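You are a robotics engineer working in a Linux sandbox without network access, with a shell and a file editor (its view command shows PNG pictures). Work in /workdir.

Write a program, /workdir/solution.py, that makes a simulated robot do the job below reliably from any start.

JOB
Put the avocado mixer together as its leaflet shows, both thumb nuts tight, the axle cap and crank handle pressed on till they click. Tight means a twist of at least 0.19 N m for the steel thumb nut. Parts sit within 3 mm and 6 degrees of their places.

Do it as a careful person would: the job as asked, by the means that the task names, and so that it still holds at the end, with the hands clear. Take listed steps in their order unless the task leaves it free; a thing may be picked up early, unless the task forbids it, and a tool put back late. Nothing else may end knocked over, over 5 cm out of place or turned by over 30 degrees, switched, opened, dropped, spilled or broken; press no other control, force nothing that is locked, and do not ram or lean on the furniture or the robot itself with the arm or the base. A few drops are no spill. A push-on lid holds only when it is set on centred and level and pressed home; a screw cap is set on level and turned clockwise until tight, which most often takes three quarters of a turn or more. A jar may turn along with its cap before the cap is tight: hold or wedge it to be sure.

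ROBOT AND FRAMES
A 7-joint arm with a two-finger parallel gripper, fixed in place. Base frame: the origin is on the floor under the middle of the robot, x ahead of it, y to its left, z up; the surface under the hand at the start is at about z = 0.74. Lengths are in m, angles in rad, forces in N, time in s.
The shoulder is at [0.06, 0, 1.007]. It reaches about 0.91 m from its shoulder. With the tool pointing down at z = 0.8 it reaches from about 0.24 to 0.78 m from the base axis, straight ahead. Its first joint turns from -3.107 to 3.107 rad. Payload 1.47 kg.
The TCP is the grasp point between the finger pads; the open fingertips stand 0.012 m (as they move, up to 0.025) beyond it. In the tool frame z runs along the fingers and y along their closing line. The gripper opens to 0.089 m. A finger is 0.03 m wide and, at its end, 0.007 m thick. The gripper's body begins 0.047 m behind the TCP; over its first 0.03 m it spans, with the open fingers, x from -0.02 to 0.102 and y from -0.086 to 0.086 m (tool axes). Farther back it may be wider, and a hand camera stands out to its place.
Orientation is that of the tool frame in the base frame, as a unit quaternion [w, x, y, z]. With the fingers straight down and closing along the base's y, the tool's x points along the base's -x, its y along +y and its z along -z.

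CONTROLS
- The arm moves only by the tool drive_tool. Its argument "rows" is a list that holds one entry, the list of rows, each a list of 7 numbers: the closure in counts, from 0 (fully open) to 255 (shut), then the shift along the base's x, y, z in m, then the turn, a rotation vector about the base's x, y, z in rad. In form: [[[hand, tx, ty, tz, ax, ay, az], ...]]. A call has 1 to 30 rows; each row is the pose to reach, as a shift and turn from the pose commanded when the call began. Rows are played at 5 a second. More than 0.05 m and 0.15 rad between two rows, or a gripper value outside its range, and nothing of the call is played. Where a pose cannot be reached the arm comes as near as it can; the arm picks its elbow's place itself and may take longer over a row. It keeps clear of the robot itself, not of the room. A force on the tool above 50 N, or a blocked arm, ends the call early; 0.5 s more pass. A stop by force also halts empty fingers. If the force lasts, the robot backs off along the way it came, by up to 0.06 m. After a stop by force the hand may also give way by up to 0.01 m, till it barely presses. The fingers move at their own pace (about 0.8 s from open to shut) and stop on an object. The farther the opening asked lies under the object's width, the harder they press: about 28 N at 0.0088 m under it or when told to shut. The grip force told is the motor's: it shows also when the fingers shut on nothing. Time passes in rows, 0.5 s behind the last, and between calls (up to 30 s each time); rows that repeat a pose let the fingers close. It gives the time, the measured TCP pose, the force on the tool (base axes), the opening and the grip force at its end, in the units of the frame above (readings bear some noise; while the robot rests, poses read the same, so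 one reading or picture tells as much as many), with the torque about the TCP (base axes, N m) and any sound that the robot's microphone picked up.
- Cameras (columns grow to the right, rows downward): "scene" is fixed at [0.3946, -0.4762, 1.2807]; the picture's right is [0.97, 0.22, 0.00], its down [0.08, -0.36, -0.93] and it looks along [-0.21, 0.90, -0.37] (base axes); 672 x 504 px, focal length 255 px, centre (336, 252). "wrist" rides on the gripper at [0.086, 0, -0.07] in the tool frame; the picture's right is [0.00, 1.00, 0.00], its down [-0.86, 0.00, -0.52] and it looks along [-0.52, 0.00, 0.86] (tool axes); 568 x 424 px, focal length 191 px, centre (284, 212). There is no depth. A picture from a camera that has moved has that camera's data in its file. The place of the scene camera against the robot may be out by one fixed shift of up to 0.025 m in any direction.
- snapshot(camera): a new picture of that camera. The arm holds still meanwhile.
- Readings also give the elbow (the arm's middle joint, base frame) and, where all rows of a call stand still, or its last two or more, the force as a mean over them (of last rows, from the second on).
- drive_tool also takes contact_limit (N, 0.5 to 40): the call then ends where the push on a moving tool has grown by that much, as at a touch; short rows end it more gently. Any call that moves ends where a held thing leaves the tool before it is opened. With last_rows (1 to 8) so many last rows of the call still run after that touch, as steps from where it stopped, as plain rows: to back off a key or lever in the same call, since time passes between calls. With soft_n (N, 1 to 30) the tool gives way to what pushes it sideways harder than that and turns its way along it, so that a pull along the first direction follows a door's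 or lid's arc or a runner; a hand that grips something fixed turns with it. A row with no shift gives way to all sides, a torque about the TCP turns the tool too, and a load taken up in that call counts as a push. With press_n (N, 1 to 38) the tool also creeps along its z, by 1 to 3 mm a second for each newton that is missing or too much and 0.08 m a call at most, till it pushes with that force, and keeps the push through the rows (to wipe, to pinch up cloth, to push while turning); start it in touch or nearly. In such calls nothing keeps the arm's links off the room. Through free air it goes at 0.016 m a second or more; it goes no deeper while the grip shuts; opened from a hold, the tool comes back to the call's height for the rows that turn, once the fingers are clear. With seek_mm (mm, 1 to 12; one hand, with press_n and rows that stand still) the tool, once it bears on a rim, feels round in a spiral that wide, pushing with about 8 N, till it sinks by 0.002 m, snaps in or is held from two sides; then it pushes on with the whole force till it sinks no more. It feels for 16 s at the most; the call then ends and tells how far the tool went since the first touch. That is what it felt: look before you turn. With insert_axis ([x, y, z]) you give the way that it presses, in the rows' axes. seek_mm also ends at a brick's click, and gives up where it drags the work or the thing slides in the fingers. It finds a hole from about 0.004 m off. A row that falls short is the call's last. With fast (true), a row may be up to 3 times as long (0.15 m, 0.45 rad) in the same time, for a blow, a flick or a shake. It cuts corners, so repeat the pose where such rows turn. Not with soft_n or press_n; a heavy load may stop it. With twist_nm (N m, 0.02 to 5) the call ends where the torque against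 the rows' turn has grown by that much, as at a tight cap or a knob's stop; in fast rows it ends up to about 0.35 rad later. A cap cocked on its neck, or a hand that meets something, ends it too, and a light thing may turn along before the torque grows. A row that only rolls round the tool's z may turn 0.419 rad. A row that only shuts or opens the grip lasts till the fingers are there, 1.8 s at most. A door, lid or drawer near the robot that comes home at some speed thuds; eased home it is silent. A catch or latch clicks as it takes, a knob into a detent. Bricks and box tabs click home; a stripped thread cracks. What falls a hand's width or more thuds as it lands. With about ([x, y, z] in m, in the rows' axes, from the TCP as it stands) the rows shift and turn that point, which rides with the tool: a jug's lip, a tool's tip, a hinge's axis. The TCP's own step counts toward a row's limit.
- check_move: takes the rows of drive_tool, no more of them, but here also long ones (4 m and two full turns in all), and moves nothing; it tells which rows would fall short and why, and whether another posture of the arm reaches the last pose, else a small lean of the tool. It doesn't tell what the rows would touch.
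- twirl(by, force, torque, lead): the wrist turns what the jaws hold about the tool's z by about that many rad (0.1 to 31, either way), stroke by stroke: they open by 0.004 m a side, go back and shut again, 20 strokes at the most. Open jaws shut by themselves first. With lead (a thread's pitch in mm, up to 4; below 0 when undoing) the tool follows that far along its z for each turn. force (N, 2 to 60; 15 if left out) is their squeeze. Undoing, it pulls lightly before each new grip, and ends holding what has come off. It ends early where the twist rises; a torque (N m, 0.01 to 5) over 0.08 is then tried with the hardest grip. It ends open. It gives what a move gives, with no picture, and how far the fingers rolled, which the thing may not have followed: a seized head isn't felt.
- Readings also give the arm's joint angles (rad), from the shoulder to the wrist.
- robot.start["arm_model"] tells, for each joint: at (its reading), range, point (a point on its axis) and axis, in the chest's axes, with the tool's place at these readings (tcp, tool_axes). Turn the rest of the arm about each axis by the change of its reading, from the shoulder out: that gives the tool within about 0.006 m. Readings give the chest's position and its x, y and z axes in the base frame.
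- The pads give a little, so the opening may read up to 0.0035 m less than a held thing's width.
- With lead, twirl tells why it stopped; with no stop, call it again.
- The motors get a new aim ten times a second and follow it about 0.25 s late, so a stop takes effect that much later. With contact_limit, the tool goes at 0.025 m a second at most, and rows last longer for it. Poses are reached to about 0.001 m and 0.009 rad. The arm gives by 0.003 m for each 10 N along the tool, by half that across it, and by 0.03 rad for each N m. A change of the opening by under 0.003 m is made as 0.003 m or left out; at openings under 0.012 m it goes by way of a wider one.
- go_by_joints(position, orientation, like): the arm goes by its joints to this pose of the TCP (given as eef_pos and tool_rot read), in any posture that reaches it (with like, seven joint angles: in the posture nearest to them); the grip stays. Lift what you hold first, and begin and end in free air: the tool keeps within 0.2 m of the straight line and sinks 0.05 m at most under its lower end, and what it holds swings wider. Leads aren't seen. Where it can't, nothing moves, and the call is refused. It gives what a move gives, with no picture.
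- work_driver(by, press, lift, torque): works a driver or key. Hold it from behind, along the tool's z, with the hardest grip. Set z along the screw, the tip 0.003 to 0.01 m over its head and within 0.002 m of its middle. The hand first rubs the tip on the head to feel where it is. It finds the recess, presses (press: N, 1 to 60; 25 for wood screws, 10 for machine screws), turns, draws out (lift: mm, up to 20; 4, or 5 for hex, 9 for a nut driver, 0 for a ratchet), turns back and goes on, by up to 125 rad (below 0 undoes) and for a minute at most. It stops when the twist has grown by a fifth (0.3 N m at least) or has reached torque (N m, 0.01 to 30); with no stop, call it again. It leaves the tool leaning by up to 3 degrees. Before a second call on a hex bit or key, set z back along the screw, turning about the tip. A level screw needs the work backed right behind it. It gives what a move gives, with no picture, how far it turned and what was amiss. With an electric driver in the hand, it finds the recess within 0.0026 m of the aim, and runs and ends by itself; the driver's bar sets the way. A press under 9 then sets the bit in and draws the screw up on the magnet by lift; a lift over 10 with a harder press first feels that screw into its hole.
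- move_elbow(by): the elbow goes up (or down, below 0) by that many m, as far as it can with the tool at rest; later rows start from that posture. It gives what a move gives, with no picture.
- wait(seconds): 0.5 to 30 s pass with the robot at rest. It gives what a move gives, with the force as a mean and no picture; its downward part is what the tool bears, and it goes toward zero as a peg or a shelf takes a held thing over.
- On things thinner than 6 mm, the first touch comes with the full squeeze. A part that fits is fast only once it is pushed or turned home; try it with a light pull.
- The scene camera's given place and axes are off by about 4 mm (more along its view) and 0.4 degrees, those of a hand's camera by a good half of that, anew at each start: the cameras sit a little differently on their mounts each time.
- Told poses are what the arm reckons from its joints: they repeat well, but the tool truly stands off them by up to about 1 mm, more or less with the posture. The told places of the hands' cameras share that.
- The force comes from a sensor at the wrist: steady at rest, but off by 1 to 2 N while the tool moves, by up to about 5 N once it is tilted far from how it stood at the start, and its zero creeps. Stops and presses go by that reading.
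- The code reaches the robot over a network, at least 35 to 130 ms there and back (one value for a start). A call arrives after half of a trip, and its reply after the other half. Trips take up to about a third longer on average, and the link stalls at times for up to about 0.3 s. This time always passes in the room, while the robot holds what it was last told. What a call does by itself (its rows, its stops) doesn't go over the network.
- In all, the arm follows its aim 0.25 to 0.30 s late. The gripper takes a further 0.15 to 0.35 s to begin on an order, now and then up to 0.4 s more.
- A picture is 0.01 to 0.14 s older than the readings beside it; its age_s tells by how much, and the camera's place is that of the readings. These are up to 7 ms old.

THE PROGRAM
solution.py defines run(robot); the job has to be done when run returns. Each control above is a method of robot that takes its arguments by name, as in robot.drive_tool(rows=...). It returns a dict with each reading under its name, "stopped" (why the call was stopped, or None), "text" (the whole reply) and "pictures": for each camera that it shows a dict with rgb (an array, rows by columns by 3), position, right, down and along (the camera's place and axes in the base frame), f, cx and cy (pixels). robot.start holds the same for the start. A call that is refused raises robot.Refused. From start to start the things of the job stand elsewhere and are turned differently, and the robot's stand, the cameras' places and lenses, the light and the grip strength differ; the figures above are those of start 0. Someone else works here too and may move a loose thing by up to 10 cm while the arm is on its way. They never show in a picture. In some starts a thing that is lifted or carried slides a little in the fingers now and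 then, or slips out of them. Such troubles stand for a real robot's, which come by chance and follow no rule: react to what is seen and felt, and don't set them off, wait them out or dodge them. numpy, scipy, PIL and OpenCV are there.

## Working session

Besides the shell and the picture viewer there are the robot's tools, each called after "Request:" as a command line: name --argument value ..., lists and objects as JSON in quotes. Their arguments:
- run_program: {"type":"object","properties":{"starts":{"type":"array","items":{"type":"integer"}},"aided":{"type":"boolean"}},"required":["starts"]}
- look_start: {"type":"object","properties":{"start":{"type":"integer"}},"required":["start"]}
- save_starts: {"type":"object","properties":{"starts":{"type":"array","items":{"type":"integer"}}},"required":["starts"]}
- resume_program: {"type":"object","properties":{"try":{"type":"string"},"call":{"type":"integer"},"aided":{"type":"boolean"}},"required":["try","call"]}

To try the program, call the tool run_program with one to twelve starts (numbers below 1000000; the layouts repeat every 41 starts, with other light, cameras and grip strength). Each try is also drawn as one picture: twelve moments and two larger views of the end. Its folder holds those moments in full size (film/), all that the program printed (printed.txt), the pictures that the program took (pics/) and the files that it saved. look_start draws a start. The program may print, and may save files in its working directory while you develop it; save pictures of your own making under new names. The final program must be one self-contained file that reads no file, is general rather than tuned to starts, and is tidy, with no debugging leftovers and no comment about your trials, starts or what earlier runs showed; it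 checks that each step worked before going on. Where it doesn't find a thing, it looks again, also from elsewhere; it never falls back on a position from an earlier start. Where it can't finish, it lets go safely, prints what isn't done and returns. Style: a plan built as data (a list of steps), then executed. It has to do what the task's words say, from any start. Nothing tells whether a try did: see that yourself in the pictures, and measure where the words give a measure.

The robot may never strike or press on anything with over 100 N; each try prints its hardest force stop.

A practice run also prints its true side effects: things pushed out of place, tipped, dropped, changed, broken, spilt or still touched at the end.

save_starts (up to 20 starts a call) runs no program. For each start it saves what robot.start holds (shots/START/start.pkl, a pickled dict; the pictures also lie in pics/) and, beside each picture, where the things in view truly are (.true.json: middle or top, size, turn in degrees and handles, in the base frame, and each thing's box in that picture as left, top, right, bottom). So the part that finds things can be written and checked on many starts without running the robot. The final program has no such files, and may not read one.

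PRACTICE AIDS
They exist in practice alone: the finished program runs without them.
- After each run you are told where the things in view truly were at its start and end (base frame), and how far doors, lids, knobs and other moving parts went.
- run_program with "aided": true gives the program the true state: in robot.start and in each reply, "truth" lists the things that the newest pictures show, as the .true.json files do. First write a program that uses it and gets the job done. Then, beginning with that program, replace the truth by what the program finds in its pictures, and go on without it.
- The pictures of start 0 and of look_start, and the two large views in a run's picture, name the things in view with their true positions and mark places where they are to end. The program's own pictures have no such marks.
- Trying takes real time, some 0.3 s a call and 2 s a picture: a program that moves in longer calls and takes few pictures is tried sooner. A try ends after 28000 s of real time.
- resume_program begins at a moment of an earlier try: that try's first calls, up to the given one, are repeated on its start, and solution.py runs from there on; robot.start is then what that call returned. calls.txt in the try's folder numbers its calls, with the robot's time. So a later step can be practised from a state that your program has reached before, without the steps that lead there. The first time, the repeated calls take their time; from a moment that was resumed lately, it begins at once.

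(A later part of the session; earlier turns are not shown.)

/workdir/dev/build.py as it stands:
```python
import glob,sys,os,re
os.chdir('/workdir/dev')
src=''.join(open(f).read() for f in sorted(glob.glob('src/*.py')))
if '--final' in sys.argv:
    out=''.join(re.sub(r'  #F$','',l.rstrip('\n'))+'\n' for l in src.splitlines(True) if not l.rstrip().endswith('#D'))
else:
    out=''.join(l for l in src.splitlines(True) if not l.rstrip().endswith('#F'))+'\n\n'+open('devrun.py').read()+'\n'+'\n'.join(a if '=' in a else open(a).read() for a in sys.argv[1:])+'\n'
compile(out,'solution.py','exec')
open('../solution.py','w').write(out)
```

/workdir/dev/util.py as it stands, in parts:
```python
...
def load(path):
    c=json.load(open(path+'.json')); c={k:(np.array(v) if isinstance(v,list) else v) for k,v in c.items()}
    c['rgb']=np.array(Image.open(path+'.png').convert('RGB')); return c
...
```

Request:
resume_program --try "048_start103" --call 229

```text
start 103: the program ran to its end; ended at 603 s after 85 calls; force stops 0; side effects: none; picture: runs/049_start103/film.png
truly, at the start (base frame, m): mixer stand middle [0.602, 0.385, 0.831], turned -120.0 degrees; mixer bowl middle [0.412, 0.492, 0.778], turned -88.0 degrees; splash guard middle [0.688, 0.143, 0.751], turned -45.0 degrees; mashing paddle middle [0.265, 0.398, 0.82], turned -42.0 degrees; gear deck middle [0.495, 0.222, 0.761], turned -56.0 degrees; top plate middle [0.433, 0.181, 0.758], turned -56.0 degrees; short axle middle [0.63, 0.065, 0.772], turned -49.0 degrees; crank axle middle [0.662, 0.029, 0.791], turned -49.0 degrees; brass bushing middle [0.513, -0.03, 0.749], turned -94.0 degrees; small gear middle [0.174, 0.444, 0.75], turned 41.0 degrees; double gear middle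 [0.372, 0.364, 0.759], turned 54.0 degrees; drive gear middle [0.169, 0.37, 0.768], turned 136.0 degrees; spacer sleeve middle [0.675, -0.101, 0.759], turned -9.0 degrees; spacer sleeve middle [0.668, -0.159, 0.759], turned -21.0 degrees; crank arm middle [0.255, 0.223, 0.755], turned -7.0 degrees; steel thumb nut middle [0.752, 0.059, 0.747], turned -66.0 degrees
truly, at the end (base frame, m): mixer stand middle [0.553, 0.353, 0.831], turned -77.0 degrees; mixer bowl middle [0.554, 0.353, 0.788], turned -59.0 degrees; splash guard middle [0.554, 0.353, 0.831], turned -16.0 degrees; mashing paddle middle [0.554, 0.353, 0.824], turned -79.0 degrees; gear deck middle [0.554, 0.353, 0.858], turned -77.0 degrees; top plate middle [0.433, 0.18, 0.758], turned -56.0 degrees; short axle middle [0.561, 0.322, 0.88], turned 1.0 degrees; crank axle middle [0.567, 0.29, 0.899], turned 170.0 degrees; brass bushing middle [0.554, 0.353, 0.863], turned -52.0 degrees; small gear middle [0.554, 0.353, 0.883], turned 41.0 degrees; double gear middle [0.372, 0.364, 0.759], turned 54.0 degrees; drive gear middle [0.169, 0.37, 0.768], turned 136.0 degrees; spacer sleeve middle [0.675, -0.101, 0.759], turned -9.0 degrees; spacer sleeve middle [0.668, -0.159, 0.759], turned -21.0 degrees; crank arm middle [0.255, 0.223, 0.755], turned -7.0 degrees; steel thumb nut middle [0.752, 0.059, 0.747], turned -66.0 degrees
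[crank axle c236]   TROUBLE the fingers did not close on it as they should
```

```bash
cd /workdir/dev; cut -c1-130 ../runs/049_start103/log.txt | head -50
```

```text
resumed /workdir/runs/048_start103/state6.pkl
== 6 crank axle call 217 t=402 cpu=1
     >> 225 out of reach, approached as far as the arm can row 1
   search crank axle 0.35
   located c230 p66 [0.589 0.24  0.762] r 0.58 fit 0.67 
   plan crank axle 4 inf
   plan crank axle 4 inf
   plan crank axle 31 5.3 pitch -90 9.5 [ 0.  0. 20.] roll -108 83
   there? 0.71 of 0.71, fit 0.67 [-0.8  0.   0. ]
     >> 235 stopped in row 1: the held thing left the tool; the commanded pose is now the measured one
   picked w 0.0 [-0.5  0.   0.2] [ 0.  -0.5  2.2]
  TROUBLE the fingers did not close on it as they should
   search crank axle 0.34
   located c241 p69 [0.596 0.241 0.761] r 0.59 fit 0.66 
   plan crank axle 4 inf
   plan crank axle 4 inf
   plan crank axle 31 7.2 pitch 110 9.5 [ 0.  0. 16.] roll 72 -96
   there? 0.56 of 0.56, fit 0.66 [-0.8  0.   0. ]
   picked w 9.9 [ 0.5 -0.  -1.6] [0.2 0.4 0.6]
     >> 250 out of reach, approached as far as the arm can row 1
   search crank axle 0.73
   located c257 p72 [0.485 0.013 0.745] r 0.43 fit 0.50 
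   plan crank axle 4 3.7 pitch -90 6 [ 0.   0.  88.5] roll 95 95
   there? 0.52 of 0.52, fit 0.50 [0.  0.8 0. ]
   picked w 6.1 [-0.6 -0.  -2.6] [0.2 0.4 0.3]
   plan crank axle 7 inf
   plan crank axle 13 10.1 pitch -45 8.66 [ 0.   0.  70.8] roll 94 85
   there? 0.60 of 0.60, fit 0.50 [2.4 0.8 0. ]
   picked w 9.9 [ 0.6  0.  -0.8] [0.2 0.2 0.2]
   hold 0.45 0.46 [ 0.  0. -0.] [ -0. -16.   0.] 
   in hand c270 p75 
   stand stayed? 0.53 of 0.56
   gap 1.4 [0.4 0.8] [0.8 0.7 0.5] 
   wiggle [ 2.4 -0.6]
   stand jump 0.1 fit 0.58
   seated? 0.46 0.45 [0.5 0.7 1.1] [0.5 0.  2.6] tilt 0.5
   seat c282 p77  stand 
== 7 small gear call 282 t=569 cpu=17
   search small gear 0.62
   located c286 p79 [0.174 0.444 0.751] r 0.46 fit 0.69 
   plan small gear 7 2.5 pitch 0 16 [ 0.   0.  15.5] roll 10 50
   there? 0.56 of 0.56, fit 0.69 [ 0.  -0.8  0. ]
   picked w 15.6 [-0.5  0.   0.4] [0.3 0.2 0.3]
   hold 0.44 0.41 [0. 0. 0.] [ 0.  3. -0.] 
   in hand c293 p81 
   stand stayed? 0.57 of 0.58
   gap 0.2 [ 0.4 -0.3] [-0.  -0.   0.6] 
   stand jump 0.2 fit 0.58
   seated? 0.61 0.61 [0.4 0.4 1.4] [0.4 0.4 1.7] tilt 0.8
   seat c302 p83  stand 
```

```bash
cd /workdir/dev; python -c "
import cv2
im=cv2.imread('../runs/048_start106/film.png')[600:]; cv2.imwrite('/tmp/a.png',im)"; grep -h tighten ../runs/048_start106/log.txt | cut -c1-100; python build.py
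```

```text
   tighten -0.03 [0.28 0.26 0.2  0.1  0.26 0.36 0.25 0.18]
   tighten -0.02 [0.38 0.25 0.19 0.06 0.29 0.3  0.2  0.12]
```

View /tmp/a.png

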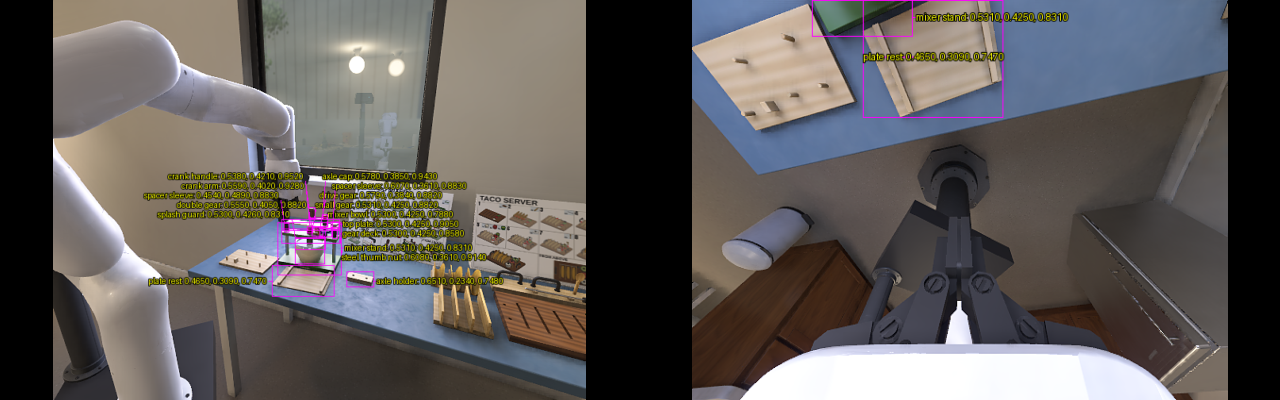

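Request:
run_program --starts '[83,84,86,87,89,90,92,93,95,96,98,99]'

```text
start 83: the program ran to its end; ended at 333 s after 397 calls; force stops 0; side effects: none; picture: runs/050_start83/film.png
truly, at the start (base frame, m): mixer stand middle [0.644, 0.439, 0.831], turned -97.0 degrees; mixer bowl middle [0.461, 0.562, 0.778], turned 47.0 degrees; splash guard middle [0.754, 0.16, 0.751], turned -43.0 degrees; mashing paddle middle [0.291, 0.442, 0.82], turned -45.0 degrees; gear deck middle [0.538, 0.249, 0.756], turned -36.0 degrees; top plate middle [0.454, 0.2, 0.758], turned -56.0 degrees; short axle middle [0.608, 0.077, 0.772], turned -48.0 degrees; crank axle middle [0.64, 0.042, 0.791], turned -48.0 degrees; brass bushing middle [0.594, 0.024, 0.749], turned 138.0 degrees; small gear middle [0.208, 0.338, 0.75], turned -107.0 degrees; double gear middle [0.298, 0.546, 0.758], turned 64.0 degrees; drive gear middle [0.15, 0.466, 0.758], turned -179.0 degrees; spacer sleeve middle [0.652, -0.02, 0.759], turned -43.0 degrees; spacer sleeve middle [0.6, -0.053, 0.759], turned -142.0 degrees; crank arm middle [0.254, 0.263, 0.755], turned -60.0 degrees; steel thumb nut middle [0.374, 0.152, 0.747], turned -92.0 degrees
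truly, at the end (base frame, m): mixer stand middle [0.644, 0.439, 0.831], turned -97.0 degrees; mixer bowl middle [0.461, 0.562, 0.778], turned 47.0 degrees; splash guard middle [0.754, 0.16, 0.751], turned -43.0 degrees; mashing paddle middle [0.291, 0.442, 0.82], turned -45.0 degrees; gear deck middle [0.538, 0.249, 0.756], turned -36.0 degrees; top plate middle [0.454, 0.2, 0.758], turned -56.0 degrees; short axle middle [0.608, 0.077, 0.772], turned -48.0 degrees; crank axle middle [0.64, 0.042, 0.791], turned -48.0 degrees; brass bushing middle [0.594, 0.024, 0.749], turned 138.0 degrees; small gear middle [0.208, 0.338, 0.75], turned -107.0 degrees; double gear middle [0.298, 0.546, 0.758], turned 64.0 degrees; drive gear middle [0.15, 0.466, 0.758], turned -179.0 degrees; spacer sleeve middle [0.652, -0.02, 0.759], turned -43.0 degrees; spacer sleeve middle [0.6, -0.053, 0.759], turned -142.0 degrees; crank arm middle [0.254, 0.263, 0.755], turned -60.0 degrees; steel thumb nut middle [0.374, 0.152, 0.747], turned -92.0 degrees
[None c17]   TROUBLE the arm did not get there
[None c34]   TROUBLE the arm did not get there
[None c51]   TROUBLE the arm did not get there
[None c68]   TROUBLE the arm did not get there
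[None c85]   TROUBLE the arm did not get there
[None c102]   TROUBLE the arm did not get there
[None c119]   TROUBLE the arm did not get there
[None c136]   TROUBLE the arm did not get there
[None c153]   TROUBLE the arm did not get there
[None c170]   TROUBLE the arm did not get there
[None c187]   TROUBLE the arm did not get there
[None c204]   TROUBLE the arm did not get there
[None c220]   TROUBLE the arm did not get there
[None c236]   TROUBLE the arm did not get there
[None c252]   TROUBLE the arm did not get there
[None c268]   TROUBLE the arm did not get there
[None c284]   TROUBLE the arm did not get there
[None c300]   TROUBLE the arm did not get there
[None c316]   TROUBLE the arm did not get there
[None c332]   TROUBLE the arm did not get there
[None c348]   TROUBLE the arm did not get there
[None c364]   TROUBLE the arm did not get there
[None c380]   TROUBLE the arm did not get there
[None c396]   TROUBLE the arm did not get there
t=333 calls=397 cpu=3 mem=128M
Stopped at the bowl: the arm did not get there. Not fitted: bowl, paddle, splash guard, gear deck, bushing, short axle, crank axle, small gear, double gear, drive gear, first sleeve, second sleeve, top plate, first nut, second nut, crank arm, handle, cap.

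start 84: the program ran to its end; ended at 1189 s after 693 calls; force stops 0; side effects: none; picture: runs/050_start84/film.png
truly, at the start (base frame, m): mixer stand middle [0.46, 0.435, 0.831], turned -46.0 degrees; mixer bowl middle [0.518, 0.66, 0.778], turned 71.0 degrees; splash guard middle [0.633, 0.279, 0.751], turned -45.0 degrees; mashing paddle middle [0.184, 0.548, 0.82], turned -45.0 degrees; gear deck middle [0.406, 0.329, 0.761], turned -41.0 degrees; top plate middle [0.357, 0.273, 0.758], turned -41.0 degrees; short axle middle [0.527, 0.221, 0.772], turned -26.0 degrees; crank axle middle [0.57, 0.2, 0.791], turned -26.0 degrees; brass bushing middle [0.708, 0.08, 0.749], turned -151.0 degrees; small gear middle [0.217, 0.69, 0.75], turned 158.0 degrees; double gear middle [0.131, 0.421, 0.758], turned -111.0 degrees; drive gear middle [0.287, 0.418, 0.757], turned 84.0 degrees; spacer sleeve middle [0.607, 0.04, 0.759], turned -81.0 degrees; spacer sleeve middle [0.742, 0.177, 0.759], turned -132.0 degrees; crank arm middle [0.049, 0.574, 0.749], turned -174.0 degrees; steel thumb nut middle [0.359, 0.178, 0.747], turned -60.0 degrees
truly, at the end (base frame, m): mixer stand middle [0.46, 0.435, 0.831], turned -46.0 degrees; mixer bowl middle [0.459, 0.436, 0.788], turned -169.0 degrees; splash guard middle [0.46, 0.435, 0.831], turned -32.0 degrees; mashing paddle middle [0.459, 0.436, 0.824], turned -42.0 degrees; gear deck middle [0.459, 0.435, 0.858], turned -46.0 degrees; top plate middle [0.459, 0.435, 0.905], turned -46.0 degrees; double gear middle [0.482, 0.413, 0.882], turned 159.0 degrees; drive gear middle [0.504, 0.39, 0.882], turned -42.0 degrees; spacer sleeve middle [0.389, 0.506, 0.883], turned -21.0 degrees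; spacer sleeve middle [0.529, 0.364, 0.883], turned -43.0 degrees; crank arm middle [0.483, 0.408, 0.928], turned 137.0 degrees; steel thumb nut middle [0.529, 0.363, 0.914], turned 129.0 degrees; axle cap middle [0.502, 0.39, 0.943], turned -165.0 degrees; crank handle middle [0.463, 0.426, 0.952], turned -58.0 degrees; plate rest middle [0.381, 0.3, 0.747], turned -41.0 degrees; axle holder middle [0.549, 0.21, 0.748], turned -26.0 degrees
t=1189 calls=693 cpu=91 mem=275M
The mixer is put together.

start 86: the program ran to its end; ended at 1456 s after 879 calls; force stops 0; side effects: none; picture: runs/050_start86/film.png
truly, at the start (base frame, m): mixer stand middle [0.596, 0.408, 0.831], turned -129.0 degrees; mixer bowl middle [0.519, 0.596, 0.778], turned -86.0 degrees; splash guard middle [0.797, 0.124, 0.751], turned 159.0 degrees; mashing paddle middle [0.266, 0.458, 0.82], turned -50.0 degrees; gear deck middle [0.462, 0.061, 0.746], turned 139.0 degrees; top plate middle [0.429, 0.221, 0.758], turned -43.0 degrees; short axle middle [0.643, 0.22, 0.772], turned -55.0 degrees; crank axle middle [0.671, 0.18, 0.791], turned -55.0 degrees; brass bushing middle [0.37, 0.18, 0.749], turned 166.0 degrees; small gear middle [0.187, 0.416, 0.76], turned 31.0 degrees; double gear middle [0.367, 0.383, 0.768], turned -131.0 degrees; drive gear middle [0.3, 0.322, 0.768], turned 27.0 degrees; spacer sleeve middle [0.734, -0.014, 0.759], turned 124.0 degrees; spacer sleeve middle [0.606, 0.094, 0.759], turned 63.0 degrees; crank arm middle [0.14, 0.38, 0.755], turned 126.0 degrees; steel thumb nut middle [0.733, 0.258, 0.747], turned -167.0 degrees
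truly, at the end (base frame, m): mixer stand middle [0.536, 0.399, 0.831], turned -65.0 degrees; mixer bowl middle [0.535, 0.4, 0.788], turned -76.0 degrees; splash guard middle [0.535, 0.399, 0.831], turned -180.0 degrees; mashing paddle middle [0.536, 0.4, 0.824], turned -67.0 degrees; gear deck middle [0.535, 0.399, 0.858], turned -65.0 degrees; top plate middle [0.536, 0.399, 0.905], turned -65.0 degrees; small gear middle [0.535, 0.4, 0.882], turned -69.0 degrees; double gear middle [0.548, 0.37, 0.882], turned -91.0 degrees; drive gear middle [0.562, 0.342, 0.882], turned -6.0 degrees; spacer sleeve middle [0.578, 0.309, 0.883], turned 88.0 degrees; spacer sleeve middle [0.493, 0.49, 0.883], turned 104.0 degrees; crank arm middle [0.55, 0.365, 0.928], turned 116.0 degrees; steel thumb nut middle [0.578, 0.309, 0.914], turned -81.0 degrees; steel thumb nut middle [0.494, 0.49, 0.914], turned -95.0 degrees; axle cap middle [0.562, 0.342, 0.943], turned 59.0 degrees; crank handle middle [0.538, 0.39, 0.952], turned -47.0 degrees
[top plate c512]   TROUBLE it slipped out of the fingers
[first nut c561]   TROUBLE it slipped out of the fingers
t=1456 calls=879 cpu=91 mem=293M
The mixer is put together.

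start 87: the program ran to its end; ended at 3282 s after 1409 calls; force stops 0; side effects: none; picture: runs/050_start87/film.png
truly, at the start (base frame, m): mixer stand middle [0.504, 0.396, 0.831], turned -127.0 degrees; mixer bowl middle [0.486, 0.624, 0.778], turned -147.0 degrees; splash guard middle [0.579, 0.246, 0.751], turned 39.0 degrees; mashing paddle middle [0.22, 0.442, 0.82], turned -45.0 degrees; gear deck middle [0.413, 0.231, 0.761], turned -50.0 degrees; top plate middle [0.356, 0.183, 0.758], turned -50.0 degrees; short axle middle [0.582, 0.084, 0.772], turned -24.0 degrees; crank axle middle [0.626, 0.064, 0.791], turned -24.0 degrees; brass bushing middle [0.324, 0.114, 0.749], turned 69.0 degrees; small gear middle [0.119, 0.489, 0.75], turned 92.0 degrees; double gear middle [0.127, 0.326, 0.758], turned -118.0 degrees; drive gear middle [0.068, 0.391, 0.758], turned 10.0 degrees; spacer sleeve middle [0.816, 0.133, 0.759], turned 176.0 degrees; spacer sleeve middle [0.458, 0.058, 0.759], turned 102.0 degrees; crank arm middle [0.208, 0.274, 0.749], turned 34.0 degrees; steel thumb nut middle [0.607, -0.044, 0.747], turned -173.0 degrees
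truly, at the end (base frame, m): mixer stand middle [0.422, 0.442, 0.831], turned -83.0 degrees; mixer bowl middle [0.422, 0.443, 0.788], turned -68.0 degrees; splash guard middle [0.422, 0.443, 0.831], turned 61.0 degrees; mashing paddle middle [0.422, 0.442, 0.824], turned -83.0 degrees; gear deck middle [0.422, 0.442, 0.858], turned 97.0 degrees; top plate middle [0.356, 0.183, 0.758], turned -50.0 degrees; short axle middle [0.434, 0.421, 0.868], turned -39.0 degrees; crank axle middle [0.626, 0.064, 0.791], turned -24.0 degrees; brass bushing middle [0.422, 0.442, 0.863], turned 76.0 degrees; small gear middle [0.119, 0.489, 0.75], turned 92.0 degrees; double gear middle [0.127, 0.326, 0.758], turned -118.0 degrees; drive gear middle [0.068, 0.391, 0.758], turned 10.0 degrees; spacer sleeve middle [0.816, 0.133, 0.759], turned 176.0 degrees; spacer sleeve middle [0.458, 0.058, 0.759], turned 102.0 degrees; crank arm middle [0.208, 0.274, 0.749], turned 34.0 degrees; steel thumb nut middle [0.607, -0.044, 0.747], turned -173.0 degrees
[gear deck c203]   TROUBLE it slipped out of the fingers
[short axle c395]   TROUBLE it does not sit in its place
[short axle c486]   TROUBLE it is nowhere to be seen
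[short axle c580]   TROUBLE it is nowhere to be seen
[short axle c670]   TROUBLE it is nowhere to be seen
[short axle c759]   TROUBLE it is nowhere to be seen
[short axle c811]   TROUBLE there is no way to take it to its place
[short axle c902]   TROUBLE it is nowhere to be seen
[short axle c995]   TROUBLE it is nowhere to be seen
[short axle c1090]   TROUBLE it is nowhere to be seen
[short axle c1187]   TROUBLE it is nowhere to be seen
[short axle c1300]   TROUBLE there is no way to take it to its place
[short axle c1406]   TROUBLE there is no way to take it to its place
t=3282 calls=1409 cpu=1410 mem=392M
Stopped at the short axle: there is no way to take it to its place. Not fitted: short axle, crank axle, small gear, double gear, drive gear, first sleeve, second sleeve, top plate, first nut, second nut, crank arm, handle, cap.

start 89: the program ran to its end; ended at 1137 s after 666 calls; force stops 0; side effects: none; picture: runs/050_start89/film.png
truly, at the start (base frame, m): mixer stand middle [0.531, 0.373, 0.831], turned -45.0 degrees; mixer bowl middle [0.438, 0.62, 0.778], turned -95.0 degrees; splash guard middle [0.676, 0.192, 0.751], turned -49.0 degrees; mashing paddle middle [0.235, 0.489, 0.82], turned -44.0 degrees; gear deck middle [0.464, 0.242, 0.761], turned -48.0 degrees; top plate middle [0.409, 0.192, 0.758], turned -48.0 degrees; short axle middle [0.567, 0.102, 0.772], turned -11.0 degrees; crank axle middle [0.614, 0.093, 0.791], turned -11.0 degrees; brass bushing middle [0.542, 0.02, 0.749], turned 13.0 degrees; small gear middle [0.388, 0.477, 0.75], turned -55.0 degrees; double gear middle [0.338, 0.382, 0.759], turned 69.0 degrees; drive gear middle [0.272, 0.572, 0.758], turned -113.0 degrees; spacer sleeve middle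 [0.591, -0.006, 0.759], turned 0.0 degrees; spacer sleeve middle [0.838, 0.073, 0.759], turned 158.0 degrees; crank arm middle [0.177, 0.379, 0.755], turned 128.0 degrees; steel thumb nut middle [0.728, 0.085, 0.747], turned 153.0 degrees
truly, at the end (base frame, m): mixer stand middle [0.531, 0.373, 0.831], turned -45.0 degrees; mixer bowl middle [0.532, 0.374, 0.788], turned 147.0 degrees; splash guard middle [0.532, 0.374, 0.831], turned -19.0 degrees; gear deck middle [0.531, 0.373, 0.858], turned -45.0 degrees; top plate middle [0.531, 0.373, 0.905], turned -45.0 degrees; double gear middle [0.554, 0.351, 0.882], turned -6.0 degrees; drive gear middle [0.576, 0.328, 0.882], turned -164.0 degrees; crank arm middle [0.556, 0.346, 0.928], turned 137.0 degrees; steel thumb nut middle [0.461, 0.444, 0.914], turned -176.0 degrees; steel thumb nut middle [0.602, 0.302, 0.914], turned 56.0 degrees; axle cap middle [0.575, 0.328, 0.943], turned 74.0 degrees; crank handle middle [0.536, 0.364, 0.952], turned -47.0 degrees; plate rest middle [0.436, 0.217, 0.747], turned -48.0 degrees; axle holder middle [0.589, 0.098, 0.748], turned -12.0 degrees; peg board middle [0.24, 0.445, 0.754], turned -44.0 degrees
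t=1137 calls=666 cpu=69 mem=279M
The mixer is put together.

start 90: the program ran to its end; ended at 2282 s after 1384 calls; force stops 0; side effects: none; picture: runs/050_start90/film.png
truly, at the start (base frame, m): mixer stand middle [0.516, 0.315, 0.831], turned -47.0 degrees; mixer bowl middle [0.543, 0.578, 0.778], turned -29.0 degrees; splash guard middle [0.65, 0.163, 0.751], turned -49.0 degrees; mashing paddle middle [0.22, 0.442, 0.82], turned -45.0 degrees; gear deck middle [0.317, 0.141, 0.746], turned -47.0 degrees; top plate middle [0.374, 0.193, 0.758], turned -42.0 degrees; short axle middle [0.551, 0.078, 0.772], turned -17.0 degrees; crank axle middle [0.597, 0.064, 0.791], turned -17.0 degrees; brass bushing middle [0.708, 0.068, 0.749], turned -73.0 degrees; small gear middle [0.192, 0.27, 0.75], turned 68.0 degrees; double gear middle [0.352, 0.615, 0.758], turned -53.0 degrees; drive gear middle [0.289, 0.486, 0.758], turned -25.0 degrees; spacer sleeve middle [0.527, 0.022, 0.759], turned 103.0 degrees; spacer sleeve middle [0.745, -0.005, 0.759], turned 58.0 degrees; crank arm middle [0.132, 0.354, 0.749], turned 152.0 degrees; steel thumb nut middle [0.582, -0.092, 0.747], turned -97.0 degrees
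truly, at the end (base frame, m): mixer stand middle [0.515, 0.315, 0.831], turned -46.0 degrees; mixer bowl middle [0.515, 0.315, 0.788], turned -167.0 degrees; splash guard middle [0.516, 0.314, 0.831], turned -38.0 degrees; mashing paddle middle [0.515, 0.315, 0.824], turned -54.0 degrees; gear deck middle [0.515, 0.315, 0.858], turned -46.0 degrees; top plate middle [0.515, 0.315, 0.905], turned -46.0 degrees; brass bushing middle [0.515, 0.315, 0.863], turned -44.0 degrees; small gear middle [0.515, 0.315, 0.883], turned 129.0 degrees; double gear middle [0.537, 0.292, 0.882], turned -129.0 degrees; drive gear middle [0.559, 0.269, 0.882], turned -58.0 degrees; spacer sleeve middle [0.446, 0.388, 0.883], turned 147.0 degrees; spacer sleeve middle [0.585, 0.243, 0.883], turned 42.0 degrees; crank arm middle [0.543, 0.292, 0.928], turned 123.0 degrees; steel thumb nut middle [0.584, 0.243, 0.914], turned -142.0 degrees; axle cap middle [0.503, -0.038, 0.747], turned -88.0 degrees; crank handle middle [0.459, 0.051, 0.76], turned -79.0 degrees
[crank axle c206]   TROUBLE it slipped out of the fingers
[first nut c404]   TROUBLE it slipped out of the fingers
[crank arm c684]   TROUBLE it does not sit in its place
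[handle c807]   TROUBLE it did not click
[handle c889]   TROUBLE it does not go on
[handle c936]   TROUBLE it does not go on
[handle c939]   TROUBLE in recover
[handle c1004]   TROUBLE it does not go on
[handle c1055]   TROUBLE it does not go on
[handle c1100]   TROUBLE it does not go on
[handle c1145]   TROUBLE it does not go on
[handle c1190]   TROUBLE it does not go on
[handle c1235]   TROUBLE it does not go on
[handle c1280]   TROUBLE it does not go on
[handle c1326]   TROUBLE it does not go on
[handle c1374]   TROUBLE it does not go on
t=2282 calls=1384 cpu=166 mem=303M
Stopped at the handle: it does not go on. Not fitted: handle, cap.

start 92: the program ran to its end; ended at 1494 s after 886 calls; force stops 0; side effects: none; picture: runs/050_start92/film.png
truly, at the start (base frame, m): mixer stand middle [0.552, 0.486, 0.831], turned -46.0 degrees; mixer bowl middle [0.423, 0.629, 0.778], turned -134.0 degrees; splash guard middle [0.724, 0.305, 0.751], turned -164.0 degrees; mashing paddle middle [0.219, 0.626, 0.82], turned -37.0 degrees; gear deck middle [0.446, 0.4, 0.761], turned -30.0 degrees; top plate middle [0.409, 0.335, 0.758], turned -30.0 degrees; short axle middle [0.503, 0.194, 0.772], turned -16.0 degrees; crank axle middle [0.55, 0.18, 0.791], turned -16.0 degrees; brass bushing middle [0.645, 0.199, 0.749], turned 127.0 degrees; small gear middle [0.345, 0.292, 0.75], turned 42.0 degrees; double gear middle [0.32, 0.551, 0.768], turned -123.0 degrees; drive gear middle [0.232, 0.327, 0.758], turned -78.0 degrees; spacer sleeve middle [0.755, 0.161, 0.759], turned 16.0 degrees; spacer sleeve middle [0.632, 0.045, 0.759], turned 105.0 degrees; crank arm middle [0.181, 0.451, 0.755], turned 167.0 degrees; steel thumb nut middle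 [0.593, 0.117, 0.747], turned -1.0 degrees
truly, at the end (base frame, m): mixer stand middle [0.476, 0.496, 0.831], turned -33.0 degrees; mixer bowl middle [0.476, 0.496, 0.788], turned -91.0 degrees; splash guard middle [0.476, 0.496, 0.831], turned -151.0 degrees; mashing paddle middle [0.476, 0.496, 0.824], turned -36.0 degrees; gear deck middle [0.476, 0.495, 0.858], turned -33.0 degrees; top plate middle [0.475, 0.496, 0.905], turned -33.0 degrees; double gear middle [0.503, 0.478, 0.882], turned -51.0 degrees; drive gear middle [0.529, 0.461, 0.882], turned -91.0 degrees; spacer sleeve middle [0.392, 0.55, 0.883], turned -69.0 degrees; spacer sleeve middle [0.56, 0.442, 0.883], turned 56.0 degrees; crank arm middle [0.505, 0.475, 0.928], turned 149.0 degrees; steel thumb nut middle [0.391, 0.55, 0.914], turned -2.0 degrees; crank handle middle [0.481, 0.488, 0.951], turned 119.0 degrees; plate rest middle [0.427, 0.367, 0.747], turned -30.0 degrees; axle holder middle [0.526, 0.187, 0.748], turned -16.0 degrees
[first sleeve c426]   TROUBLE it slipped out of the fingers
t=1494 calls=886 cpu=86 mem=277M
The mixer is put together.

start 93: the program ran to its end; ended at 1253 s after 739 calls; force stops 0; side effects: none; picture: runs/050_start93/film.png
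truly, at the start (base frame, m): mixer stand middle [0.582, 0.463, 0.831], turned -162.0 degrees; mixer bowl middle [0.384, 0.615, 0.778], turned 128.0 degrees; splash guard middle [0.739, 0.204, 0.751], turned 51.0 degrees; mashing paddle middle [0.255, 0.477, 0.82], turned -45.0 degrees; gear deck middle [0.445, 0.272, 0.761], turned -44.0 degrees; top plate middle [0.394, 0.219, 0.758], turned -44.0 degrees; short axle middle [0.593, 0.118, 0.772], turned -37.0 degrees; crank axle middle [0.632, 0.09, 0.791], turned -37.0 degrees; brass bushing middle [0.707, -0.036, 0.749], turned 7.0 degrees; small gear middle [0.279, 0.534, 0.749], turned 130.0 degrees; double gear middle [0.165, 0.378, 0.758], turned 175.0 degrees; drive gear middle [0.226, 0.315, 0.758], turned -24.0 degrees; spacer sleeve middle [0.475, 0.026, 0.759], turned -4.0 degrees; spacer sleeve middle [0.42, 0.082, 0.759], turned 170.0 degrees; crank arm middle [0.364, 0.456, 0.759], turned 9.0 degrees; steel thumb nut middle [0.872, 0.147, 0.747], turned -146.0 degrees
truly, at the end (base frame, m): mixer stand middle [0.531, 0.364, 0.831], turned 158.0 degrees; mixer bowl middle [0.531, 0.364, 0.788], turned 62.0 degrees; splash guard middle [0.532, 0.364, 0.831], turned 73.0 degrees; gear deck middle [0.531, 0.364, 0.858], turned 158.0 degrees; top plate middle [0.532, 0.364, 0.905], turned 158.0 degrees; double gear middle [0.502, 0.376, 0.882], turned 124.0 degrees; drive gear middle [0.472, 0.388, 0.882], turned -24.0 degrees; crank arm middle [0.497, 0.377, 0.928], turned -24.0 degrees; steel thumb nut middle [0.439, 0.402, 0.914], turned 118.0 degrees; steel thumb nut middle [0.624, 0.326, 0.914], turned -161.0 degrees; axle cap middle [0.473, 0.388, 0.943], turned 57.0 degrees; crank handle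 middle [0.522, 0.366, 0.952], turned -84.0 degrees; plate rest middle [0.419, 0.245, 0.747], turned -44.0 degrees; peg board middle [0.26, 0.433, 0.754], turned -45.0 degrees
t=1253 calls=739 cpu=86 mem=292M
The mixer is put together.

start 95: the program ran to its end; ended at 1460 s after 842 calls; force stops 0; side effects: none; picture: runs/050_start95/film.png
truly, at the start (base frame, m): mixer stand middle [0.62, 0.442, 0.831], turned -134.0 degrees; mixer bowl middle [0.382, 0.6, 0.778], turned -129.0 degrees; splash guard middle [0.82, 0.141, 0.751], turned 27.0 degrees; mashing paddle middle [0.269, 0.523, 0.82], turned -46.0 degrees; gear deck middle [0.501, 0.284, 0.761], turned -39.0 degrees; top plate middle [0.454, 0.226, 0.758], turned -39.0 degrees; short axle middle [0.617, 0.147, 0.772], turned -39.0 degrees; crank axle middle [0.654, 0.117, 0.791], turned -39.0 degrees; brass bushing middle [0.708, -0.074, 0.749], turned 127.0 degrees; small gear middle [0.367, 0.378, 0.75], turned 45.0 degrees; double gear middle [0.478, 0.508, 0.758], turned -45.0 degrees; drive gear middle [0.288, 0.294, 0.758], turned 147.0 degrees; spacer sleeve middle [0.663, 0.283, 0.759], turned 71.0 degrees; spacer sleeve middle [0.443, 0.15, 0.759], turned 45.0 degrees; crank arm middle [0.172, 0.426, 0.755], turned -36.0 degrees; steel thumb nut middle [0.76, 0.039, 0.747], turned 45.0 degrees
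truly, at the end (base frame, m): mixer stand middle [0.555, 0.384, 0.831], turned -52.0 degrees; mixer bowl middle [0.555, 0.384, 0.788], turned -59.0 degrees; splash guard middle [0.556, 0.384, 0.831], turned 58.0 degrees; gear deck middle [0.554, 0.384, 0.858], turned -52.0 degrees; top plate middle [0.554, 0.384, 0.905], turned -52.0 degrees; double gear middle [0.574, 0.359, 0.882], turned 143.0 degrees; drive gear middle [0.593, 0.333, 0.882], turned 130.0 degrees; spacer sleeve middle [0.493, 0.463, 0.883], turned 83.0 degrees; crank arm middle [0.575, 0.353, 0.928], turned 133.0 degrees; steel thumb nut middle [0.616, 0.305, 0.914], turned 130.0 degrees; steel thumb nut middle [0.493, 0.462, 0.914], turned 111.0 degrees; axle cap middle [0.592, 0.334, 0.943], turned 146.0 degrees; crank handle middle [0.556, 0.373, 0.952], turned -68.0 degrees; plate rest middle [0.477, 0.254, 0.747], turned -39.0 degrees; axle holder middle [0.636, 0.132, 0.748], turned -39.0 degrees; peg board middle [0.272, 0.479, 0.754], turned -46.0 degrees
t=1460 calls=842 cpu=113 mem=284M
The mixer is put together.

start 96: the program ran to its end; ended at 1223 s after 747 calls; force stops 0; side effects: none; picture: runs/050_start96/film.png
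truly, at the start (base frame, m): mixer stand middle [0.434, 0.446, 0.831], turned -47.0 degrees; mixer bowl middle [0.357, 0.665, 0.778], turned -58.0 degrees; splash guard middle [0.591, 0.315, 0.751], turned -40.0 degrees; mashing paddle middle [0.149, 0.583, 0.82], turned -45.0 degrees; gear deck middle [0.356, 0.355, 0.761], turned -53.0 degrees; top plate middle [0.297, 0.311, 0.758], turned -53.0 degrees; short axle middle [0.479, 0.224, 0.772], turned -18.0 degrees; crank axle middle [0.524, 0.209, 0.791], turned -18.0 degrees; brass bushing middle [0.619, 0.122, 0.749], turned -44.0 degrees; small gear middle [0.088, 0.478, 0.75], turned 130.0 degrees; double gear middle [-0.014, 0.55, 0.758], turned -71.0 degrees; drive gear middle [0.136, 0.405, 0.758], turned -63.0 degrees; spacer sleeve middle [0.719, 0.204, 0.759], turned -87.0 degrees; spacer sleeve middle [0.433, 0.129, 0.759], turned -30.0 degrees; crank arm middle [0.228, 0.704, 0.755], turned -60.0 degrees; steel thumb nut middle [0.529, 0.512, 0.747], turned -17.0 degrees
truly, at the end (base frame, m): mixer stand middle [0.434, 0.446, 0.831], turned -47.0 degrees; mixer bowl middle [0.433, 0.447, 0.788], turned -180.0 degrees; splash guard middle [0.433, 0.447, 0.831], turned -27.0 degrees; mashing paddle middle [0.433, 0.447, 0.824], turned -47.0 degrees; gear deck middle [0.433, 0.446, 0.858], turned -47.0 degrees; top plate middle [0.433, 0.446, 0.905], turned -47.0 degrees; double gear middle [0.455, 0.423, 0.882], turned -178.0 degrees; drive gear middle [0.477, 0.4, 0.882], turned -107.0 degrees; crank arm middle [0.458, 0.419, 0.928], turned 133.0 degrees; steel thumb nut middle [0.365, 0.519, 0.914], turned -4.0 degrees; steel thumb nut middle [0.502, 0.374, 0.914], turned 57.0 degrees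; axle cap middle [0.475, 0.4, 0.943], turned 1.0 degrees; crank handle middle [0.439, 0.439, 0.952], turned -60.0 degrees; plate rest middle [0.325, 0.333, 0.747], turned -53.0 degrees; axle holder middle [0.501, 0.216, 0.748], turned -19.0 degrees
t=1223 calls=747 cpu=69 mem=277M
The mixer is put together.

start 98: the program ran to its end; ended at 1306 s after 764 calls; force stops 1, the hardest at 50 N; side effects: none; picture: runs/050_start98/film.png
truly, at the start (base frame, m): mixer stand middle [0.064, 0.594, 0.831], turned 78.0 degrees; mixer bowl middle [-0.113, 0.739, 0.778], turned -108.0 degrees; splash guard middle [0.241, 0.527, 0.751], turned 8.0 degrees; mashing paddle middle [-0.207, 0.418, 0.82], turned 0.0 degrees; gear deck middle [0.08, 0.412, 0.761], turned -3.0 degrees; top plate middle [0.075, 0.338, 0.758], turned -3.0 degrees; short axle middle [0.248, 0.376, 0.772], turned -2.0 degrees; crank axle middle [0.296, 0.374, 0.791], turned -2.0 degrees; brass bushing middle [0.427, 0.325, 0.749], turned -78.0 degrees; small gear middle [-0.047, 0.408, 0.749], turned -99.0 degrees; double gear middle [-0.197, 0.28, 0.758], turned 63.0 degrees; drive gear middle [-0.183, 0.608, 0.758], turned 161.0 degrees; spacer sleeve middle [0.422, 0.547, 0.759], turned -38.0 degrees; spacer sleeve middle [0.424, 0.269, 0.759], turned -152.0 degrees; crank arm middle [-0.074, 0.524, 0.755], turned -72.0 degrees; steel thumb nut middle [0.234, 0.322, 0.747], turned 148.0 degrees
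truly, at the end (base frame, m): mixer stand middle [0.073, 0.563, 0.831], turned 41.0 degrees; mixer bowl middle [0.073, 0.564, 0.788], turned 130.0 degrees; splash guard middle [0.072, 0.564, 0.831], turned 21.0 degrees; mashing paddle middle [0.073, 0.564, 0.824], turned -133.0 degrees; gear deck middle [0.073, 0.564, 0.858], turned -139.0 degrees; top plate middle [0.072, 0.563, 0.905], turned -139.0 degrees; brass bushing middle [0.073, 0.564, 0.863], turned -52.0 degrees; double gear middle [0.049, 0.543, 0.882], turned 44.0 degrees; drive gear middle [0.024, 0.522, 0.882], turned 100.0 degrees; spacer sleeve middle [0.148, 0.629, 0.883], turned -69.0 degrees; crank arm middle [0.045, 0.539, 0.928], turned 41.0 degrees; steel thumb nut middle [-0.003, 0.497, 0.914], turned 99.0 degrees; steel thumb nut middle [0.148, 0.629, 0.914], turned 173.0 degrees; axle cap middle [0.025, 0.522, 0.943], turned -131.0 degrees; crank handle middle [0.066, 0.556, 0.952], turned -38.0 degrees; plate rest middle [0.077, 0.374, 0.747], turned -3.0 degrees
[bowl c74]   TROUBLE the arm was stopped in row 8: the arm was blocked (arm near the robot's body); the command
t=1306 calls=764 cpu=89 mem=295M
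The mixer is put together.

start 99: the program ran to its end; ended at 1141 s after 686 calls; force stops 0; side effects: none; picture: runs/050_start99/film.png
truly, at the start (base frame, m): mixer stand middle [0.579, 0.346, 0.831], turned -58.0 degrees; mixer bowl middle [0.452, 0.561, 0.778], turned 123.0 degrees; splash guard middle [0.709, 0.178, 0.751], turned -46.0 degrees; mashing paddle middle [0.291, 0.442, 0.82], turned -45.0 degrees; gear deck middle [0.512, 0.222, 0.761], turned -47.0 degrees; top plate middle [0.458, 0.172, 0.758], turned -47.0 degrees; short axle middle [0.634, 0.087, 0.772], turned -45.0 degrees; crank axle middle [0.668, 0.054, 0.791], turned -45.0 degrees; brass bushing middle [0.824, 0.009, 0.749], turned -68.0 degrees; small gear middle [0.236, 0.328, 0.75], turned -93.0 degrees; double gear middle [0.356, 0.177, 0.758], turned -141.0 degrees; drive gear middle [0.272, 0.244, 0.758], turned 37.0 degrees; spacer sleeve middle [0.743, 0.058, 0.759], turned -92.0 degrees; spacer sleeve middle [0.836, 0.134, 0.759], turned 5.0 degrees; crank arm middle [0.162, 0.385, 0.755], turned -8.0 degrees; steel thumb nut middle [0.652, -0.032, 0.747], turned -145.0 degrees
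truly, at the end (base frame, m): mixer stand middle [0.579, 0.346, 0.831], turned -58.0 degrees; mixer bowl middle [0.58, 0.346, 0.788], turned 34.0 degrees; splash guard middle [0.579, 0.346, 0.831], turned -33.0 degrees; gear deck middle [0.58, 0.346, 0.858], turned -59.0 degrees; top plate middle [0.579, 0.346, 0.905], turned -59.0 degrees; double gear middle [0.596, 0.319, 0.882], turned 175.0 degrees; drive gear middle [0.613, 0.291, 0.882], turned 2.0 degrees; spacer sleeve middle [0.527, 0.431, 0.883], turned 66.0 degrees; crank arm middle [0.597, 0.314, 0.928], turned 122.0 degrees; steel thumb nut middle [0.527, 0.431, 0.914], turned -113.0 degrees; steel thumb nut middle [0.632, 0.261, 0.914], turned 21.0 degrees; axle cap middle [0.611, 0.292, 0.943], turned -67.0 degrees; crank handle middle [0.583, 0.337, 0.952], turned -58.0 degrees; plate rest middle [0.484, 0.196, 0.747], turned -47.0 degrees; axle holder middle [0.65, 0.07, 0.748], turned -45.0 degrees; peg board middle [0.295, 0.398, 0.754], turned -45.0 degrees
t=1141 calls=686 cpu=69 mem=296M
The mixer is put together.
```

```bash
cd /workdir/dev; head -24 ../runs/050_start83/log.txt | cut -c1-220; head -20 ../runs/050_start83/calls.txt | tr '\n' ';'; cat ../runs/050_start83/pics/000_wrist.json | tr -d ' \n' | cut -c1-400; echo; echo ---98; grep -n -B6 -A6 "TROUBLE" ../runs/050_start98/log.txt | cut -c1-200 | head -30
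```

```text
     >> 4 out of reach, approached as far as the arm can row 8 (row 8: the arm would meet the robot's body; short by 0.009 m and 0.07 rad)
   NOTE posture [ 2.   1.9 -3.   1.9  1.9  3.  -2.4]
     >> 5 out of reach, approached as far as the arm can row 4 (row 4: the arm would meet the robot's body; short by 0.02 m and 0.0 rad)
     >> 6 out of reach, approached as far as the arm can row 1 (row 1: the arm would meet the robot's body; short by 0.0 m and 0.087 rad)
     >> 7 out of reach, approached as far as the arm can row 1 (row 1: the arm would meet the robot's body; short by 0.02 m and 0.0 rad)
     >> 8 out of reach, approached as far as the arm can row 1 (row 1: the arm would meet the robot's body; short by 0.0 m and 0.105 rad)
     >> 9 out of reach, approached as far as the arm can row 1 (row 1: the arm would meet the robot's body; short by 0.02 m and 0.0 rad)
     >> 10 out of reach, approached as far as the arm can row 1 (row 1: the arm would meet the robot's body; short by 0.0 m and 0.105 rad)
     >> 11 out of reach, approached as far as the arm can row 1 (row 1: the arm would meet the robot's body; short by 0.02 m and 0.0 rad)
     >> 12 out of reach, approached as far as the arm can row 1 (row 1: the arm would meet the robot's body; short by 0.0 m and 0.105 rad)
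     >> 13 out of reach, approached as far as the arm can row 1 (row 1: the arm would meet the robot's body; short by 0.02 m and 0.0 rad)
     >> 14 out of reach, approached as far as the arm can row 1 (row 1: the arm would meet the robot's body; short by 0.0 m and 0.105 rad)
     >> 15 out of reach, approached as far as the arm can row 1 (row 1: the arm would meet the robot's body; short by 0.02 m and 0.0 rad)
     >> 16 out of reach, approached as far as the arm can row 1 (row 1: the arm would meet the robot's body; short by 0.0 m and 0.105 rad)
     >> 17 out of reach, approached as far as the arm can row 2 (row 2: the arm would meet the robot's body; short by 0.031 m and 0.105 rad)
  TROUBLE the arm did not get there
     >> 18 out of reach, approached as far as the arm can row 1 (row 1: the arm would meet the robot's body; short by 0.003 m and 0.0 rad)
     >> 20 out of reach, approached as far as the arm can row 1 (row 1: the arm would meet the robot's body; short by 0.0 m and 0.122 rad)
     >> 21 out of reach, approached as far as the arm can row 1 (row 1: the arm would meet the robot's body; short by 0.033 m and 0.122 rad)
   NOTE posture [ 2.   1.7 -3.   1.7  1.8  3.  -2.5]
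     >> 22 out of reach, approached as far as the arm can row 1 (row 1: the arm would meet the robot's body; short by 0.026 m and 0.0 rad)
     >> 23 out of reach, approached as far as the arm can row 1 (row 1: the arm would meet the robot's body; short by 0.0 m and 0.105 rad)
     >> 24 out of reach, approached as far as the arm can row 1 (row 1: the arm would meet the robot's body; short by 0.026 m and 0.0 rad)
     >> 25 out of reach, approached as far as the arm can row 1 (row 1: the arm would meet the robot's body; short by 0.0 m and 0.105 rad)
1 0.8 s drive_tool;2 3.1 s drive_tool;3 10.4 s drive_tool;4 12.6 s drive_tool;5 14.0 s drive_tool;6 14.8 s drive_tool;7 15.6 s drive_tool;8 16.4 s drive_tool;9 17.2 s drive_tool;10 18.0 s drive_tool;11 18.8 s drive_tool;12 19.6 s drive_tool;13 20.5 s drive_tool;14 21.3 s drive_tool;15 22.1 s drive_tool;16 22.9 s drive_tool;17 23.9 s drive_tool;18 24.7 s drive_tool;19 25.5 s drive_tool;20 26.3 s drive_tool;{"position":[0.3767,-0.0159,1.0924],"right":[-0.0021,1.0,-0.0017],"down":[0.8562,0.0027,0.5167],"along":[0.5167,-0.0004,-0.8562],"f":190.6,"cx":284.0,"cy":212.0,"age_s":0.082}

---98
22-   stand jump 11.4 fit 0.63
23-   DRAGGED [0.0727 0.564 ] 41.2
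24-pulls 0 []
25-== 0 bowl call 71 t=152 cpu=35
26-     >> 74 stops so far 1
27-     >> 74 stopped in row 8: the arm was blocked (arm near the robot's body); the commanded pose is now the measured one
28:  TROUBLE the arm was stopped in row 8: the arm was blocked (arm near the robot's body); the commanded pose is now the measured one
29-     >> 75 stops so far 1
30-     >> 76 stops so far 1
31-     >> 78 stops so far 1
32-   search bowl 0.63
33-   located c79 p24 [-0.113  0.74   0.778] r 0.76 fit 0.76 
34-   plan bowl 7 0.3 pitch 0 4.5 [ 14.1 -52.4  64.5] roll 92 -23
```

Request:
save_starts --starts '[83]'

```text
shots/83: start.pkl, pics/000_scene.true.json, pics/000_wrist.true.json
```

```bash
cd /workdir/dev; python - <<'E'
import pickle,glob,numpy as np
rows=[]
for f in sorted(glob.glob('../shots/*/start.pkl'),key=lambda f:int(f.split('/')[2])):
    s=pickle.load(open(f,'rb')); rows.append((int(f.split('/')[2]),s['eef_pos'],s['joint angles'],s['elbow']))
print(len(rows),[r[0] for r in rows])
for r in rows:
    if abs(r[2][2])>1.6 or r[3][2]<1.2 or r[0] in(1,83): print(r[0],np.round(r[1],2),np.round(r[2],1),np.round(r[3],2))
J=np.array([r[2] for r in rows]); print(J.min(0),J.max(0))
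for j in s['arm_model']['joints'] if 'joints' in s['arm_model'] else [s['arm_model']]: print(str(j)[:200])
E
grep -l "NOTE posture" ../runs/04[0-9]*/log.txt ../runs/050*/log.txt | tr '\n' ' '; sed -n 26,40p ../runs/050_start98/log.txt | grep -c "50 N"; grep -n -B3 -m1 "50 N" ../runs/050_start98/log.txt | cut -c1-150
```

```text
21 [0, 1, 2, 3, 4, 5, 6, 7, 8, 9, 10, 11, 12, 13, 14, 15, 16, 17, 18, 19, 83]
1 [0.4  0.3  1.04] [ 0.7 -0.1  0.   1.9  0.   1.3 -2.4] [0.08 0.02 1.3 ]
83 [ 0.46 -0.02  1.02] [ 1.4  1.1 -2.1  2.1  0.9  1.7  2.3] [0.13 0.24 1.17]
[-1.801 -0.916 -2.073  1.805 -0.728  1.18  -2.599] [1.635 1.061 1.093 2.452 0.883 1.71  2.34 ]
{'at': [1.44758, 1.06046, -2.07363, 2.0649, 0.88226, 1.70972, 2.33961], 'range': [[-3.05433, 3.05433], [-2.02458, 2.05949], [-3.05433, 3.05433], [-0.05236, 3.15905], [-3.05433, 3.05433], [-1.65806, 3.
../runs/044_start35/log.txt ../runs/044_start76/log.txt ../runs/050_start83/log.txt 0
200-   press 35 gap 0.2 [-0.2 -5.7 28.7] 
201-     >> 200 stops so far 1
202-   press 35 gap -0.3 [-0.1 -4.5 30.4] 
203:     >> 201 stops so far 2, the hardest at 50 N
```

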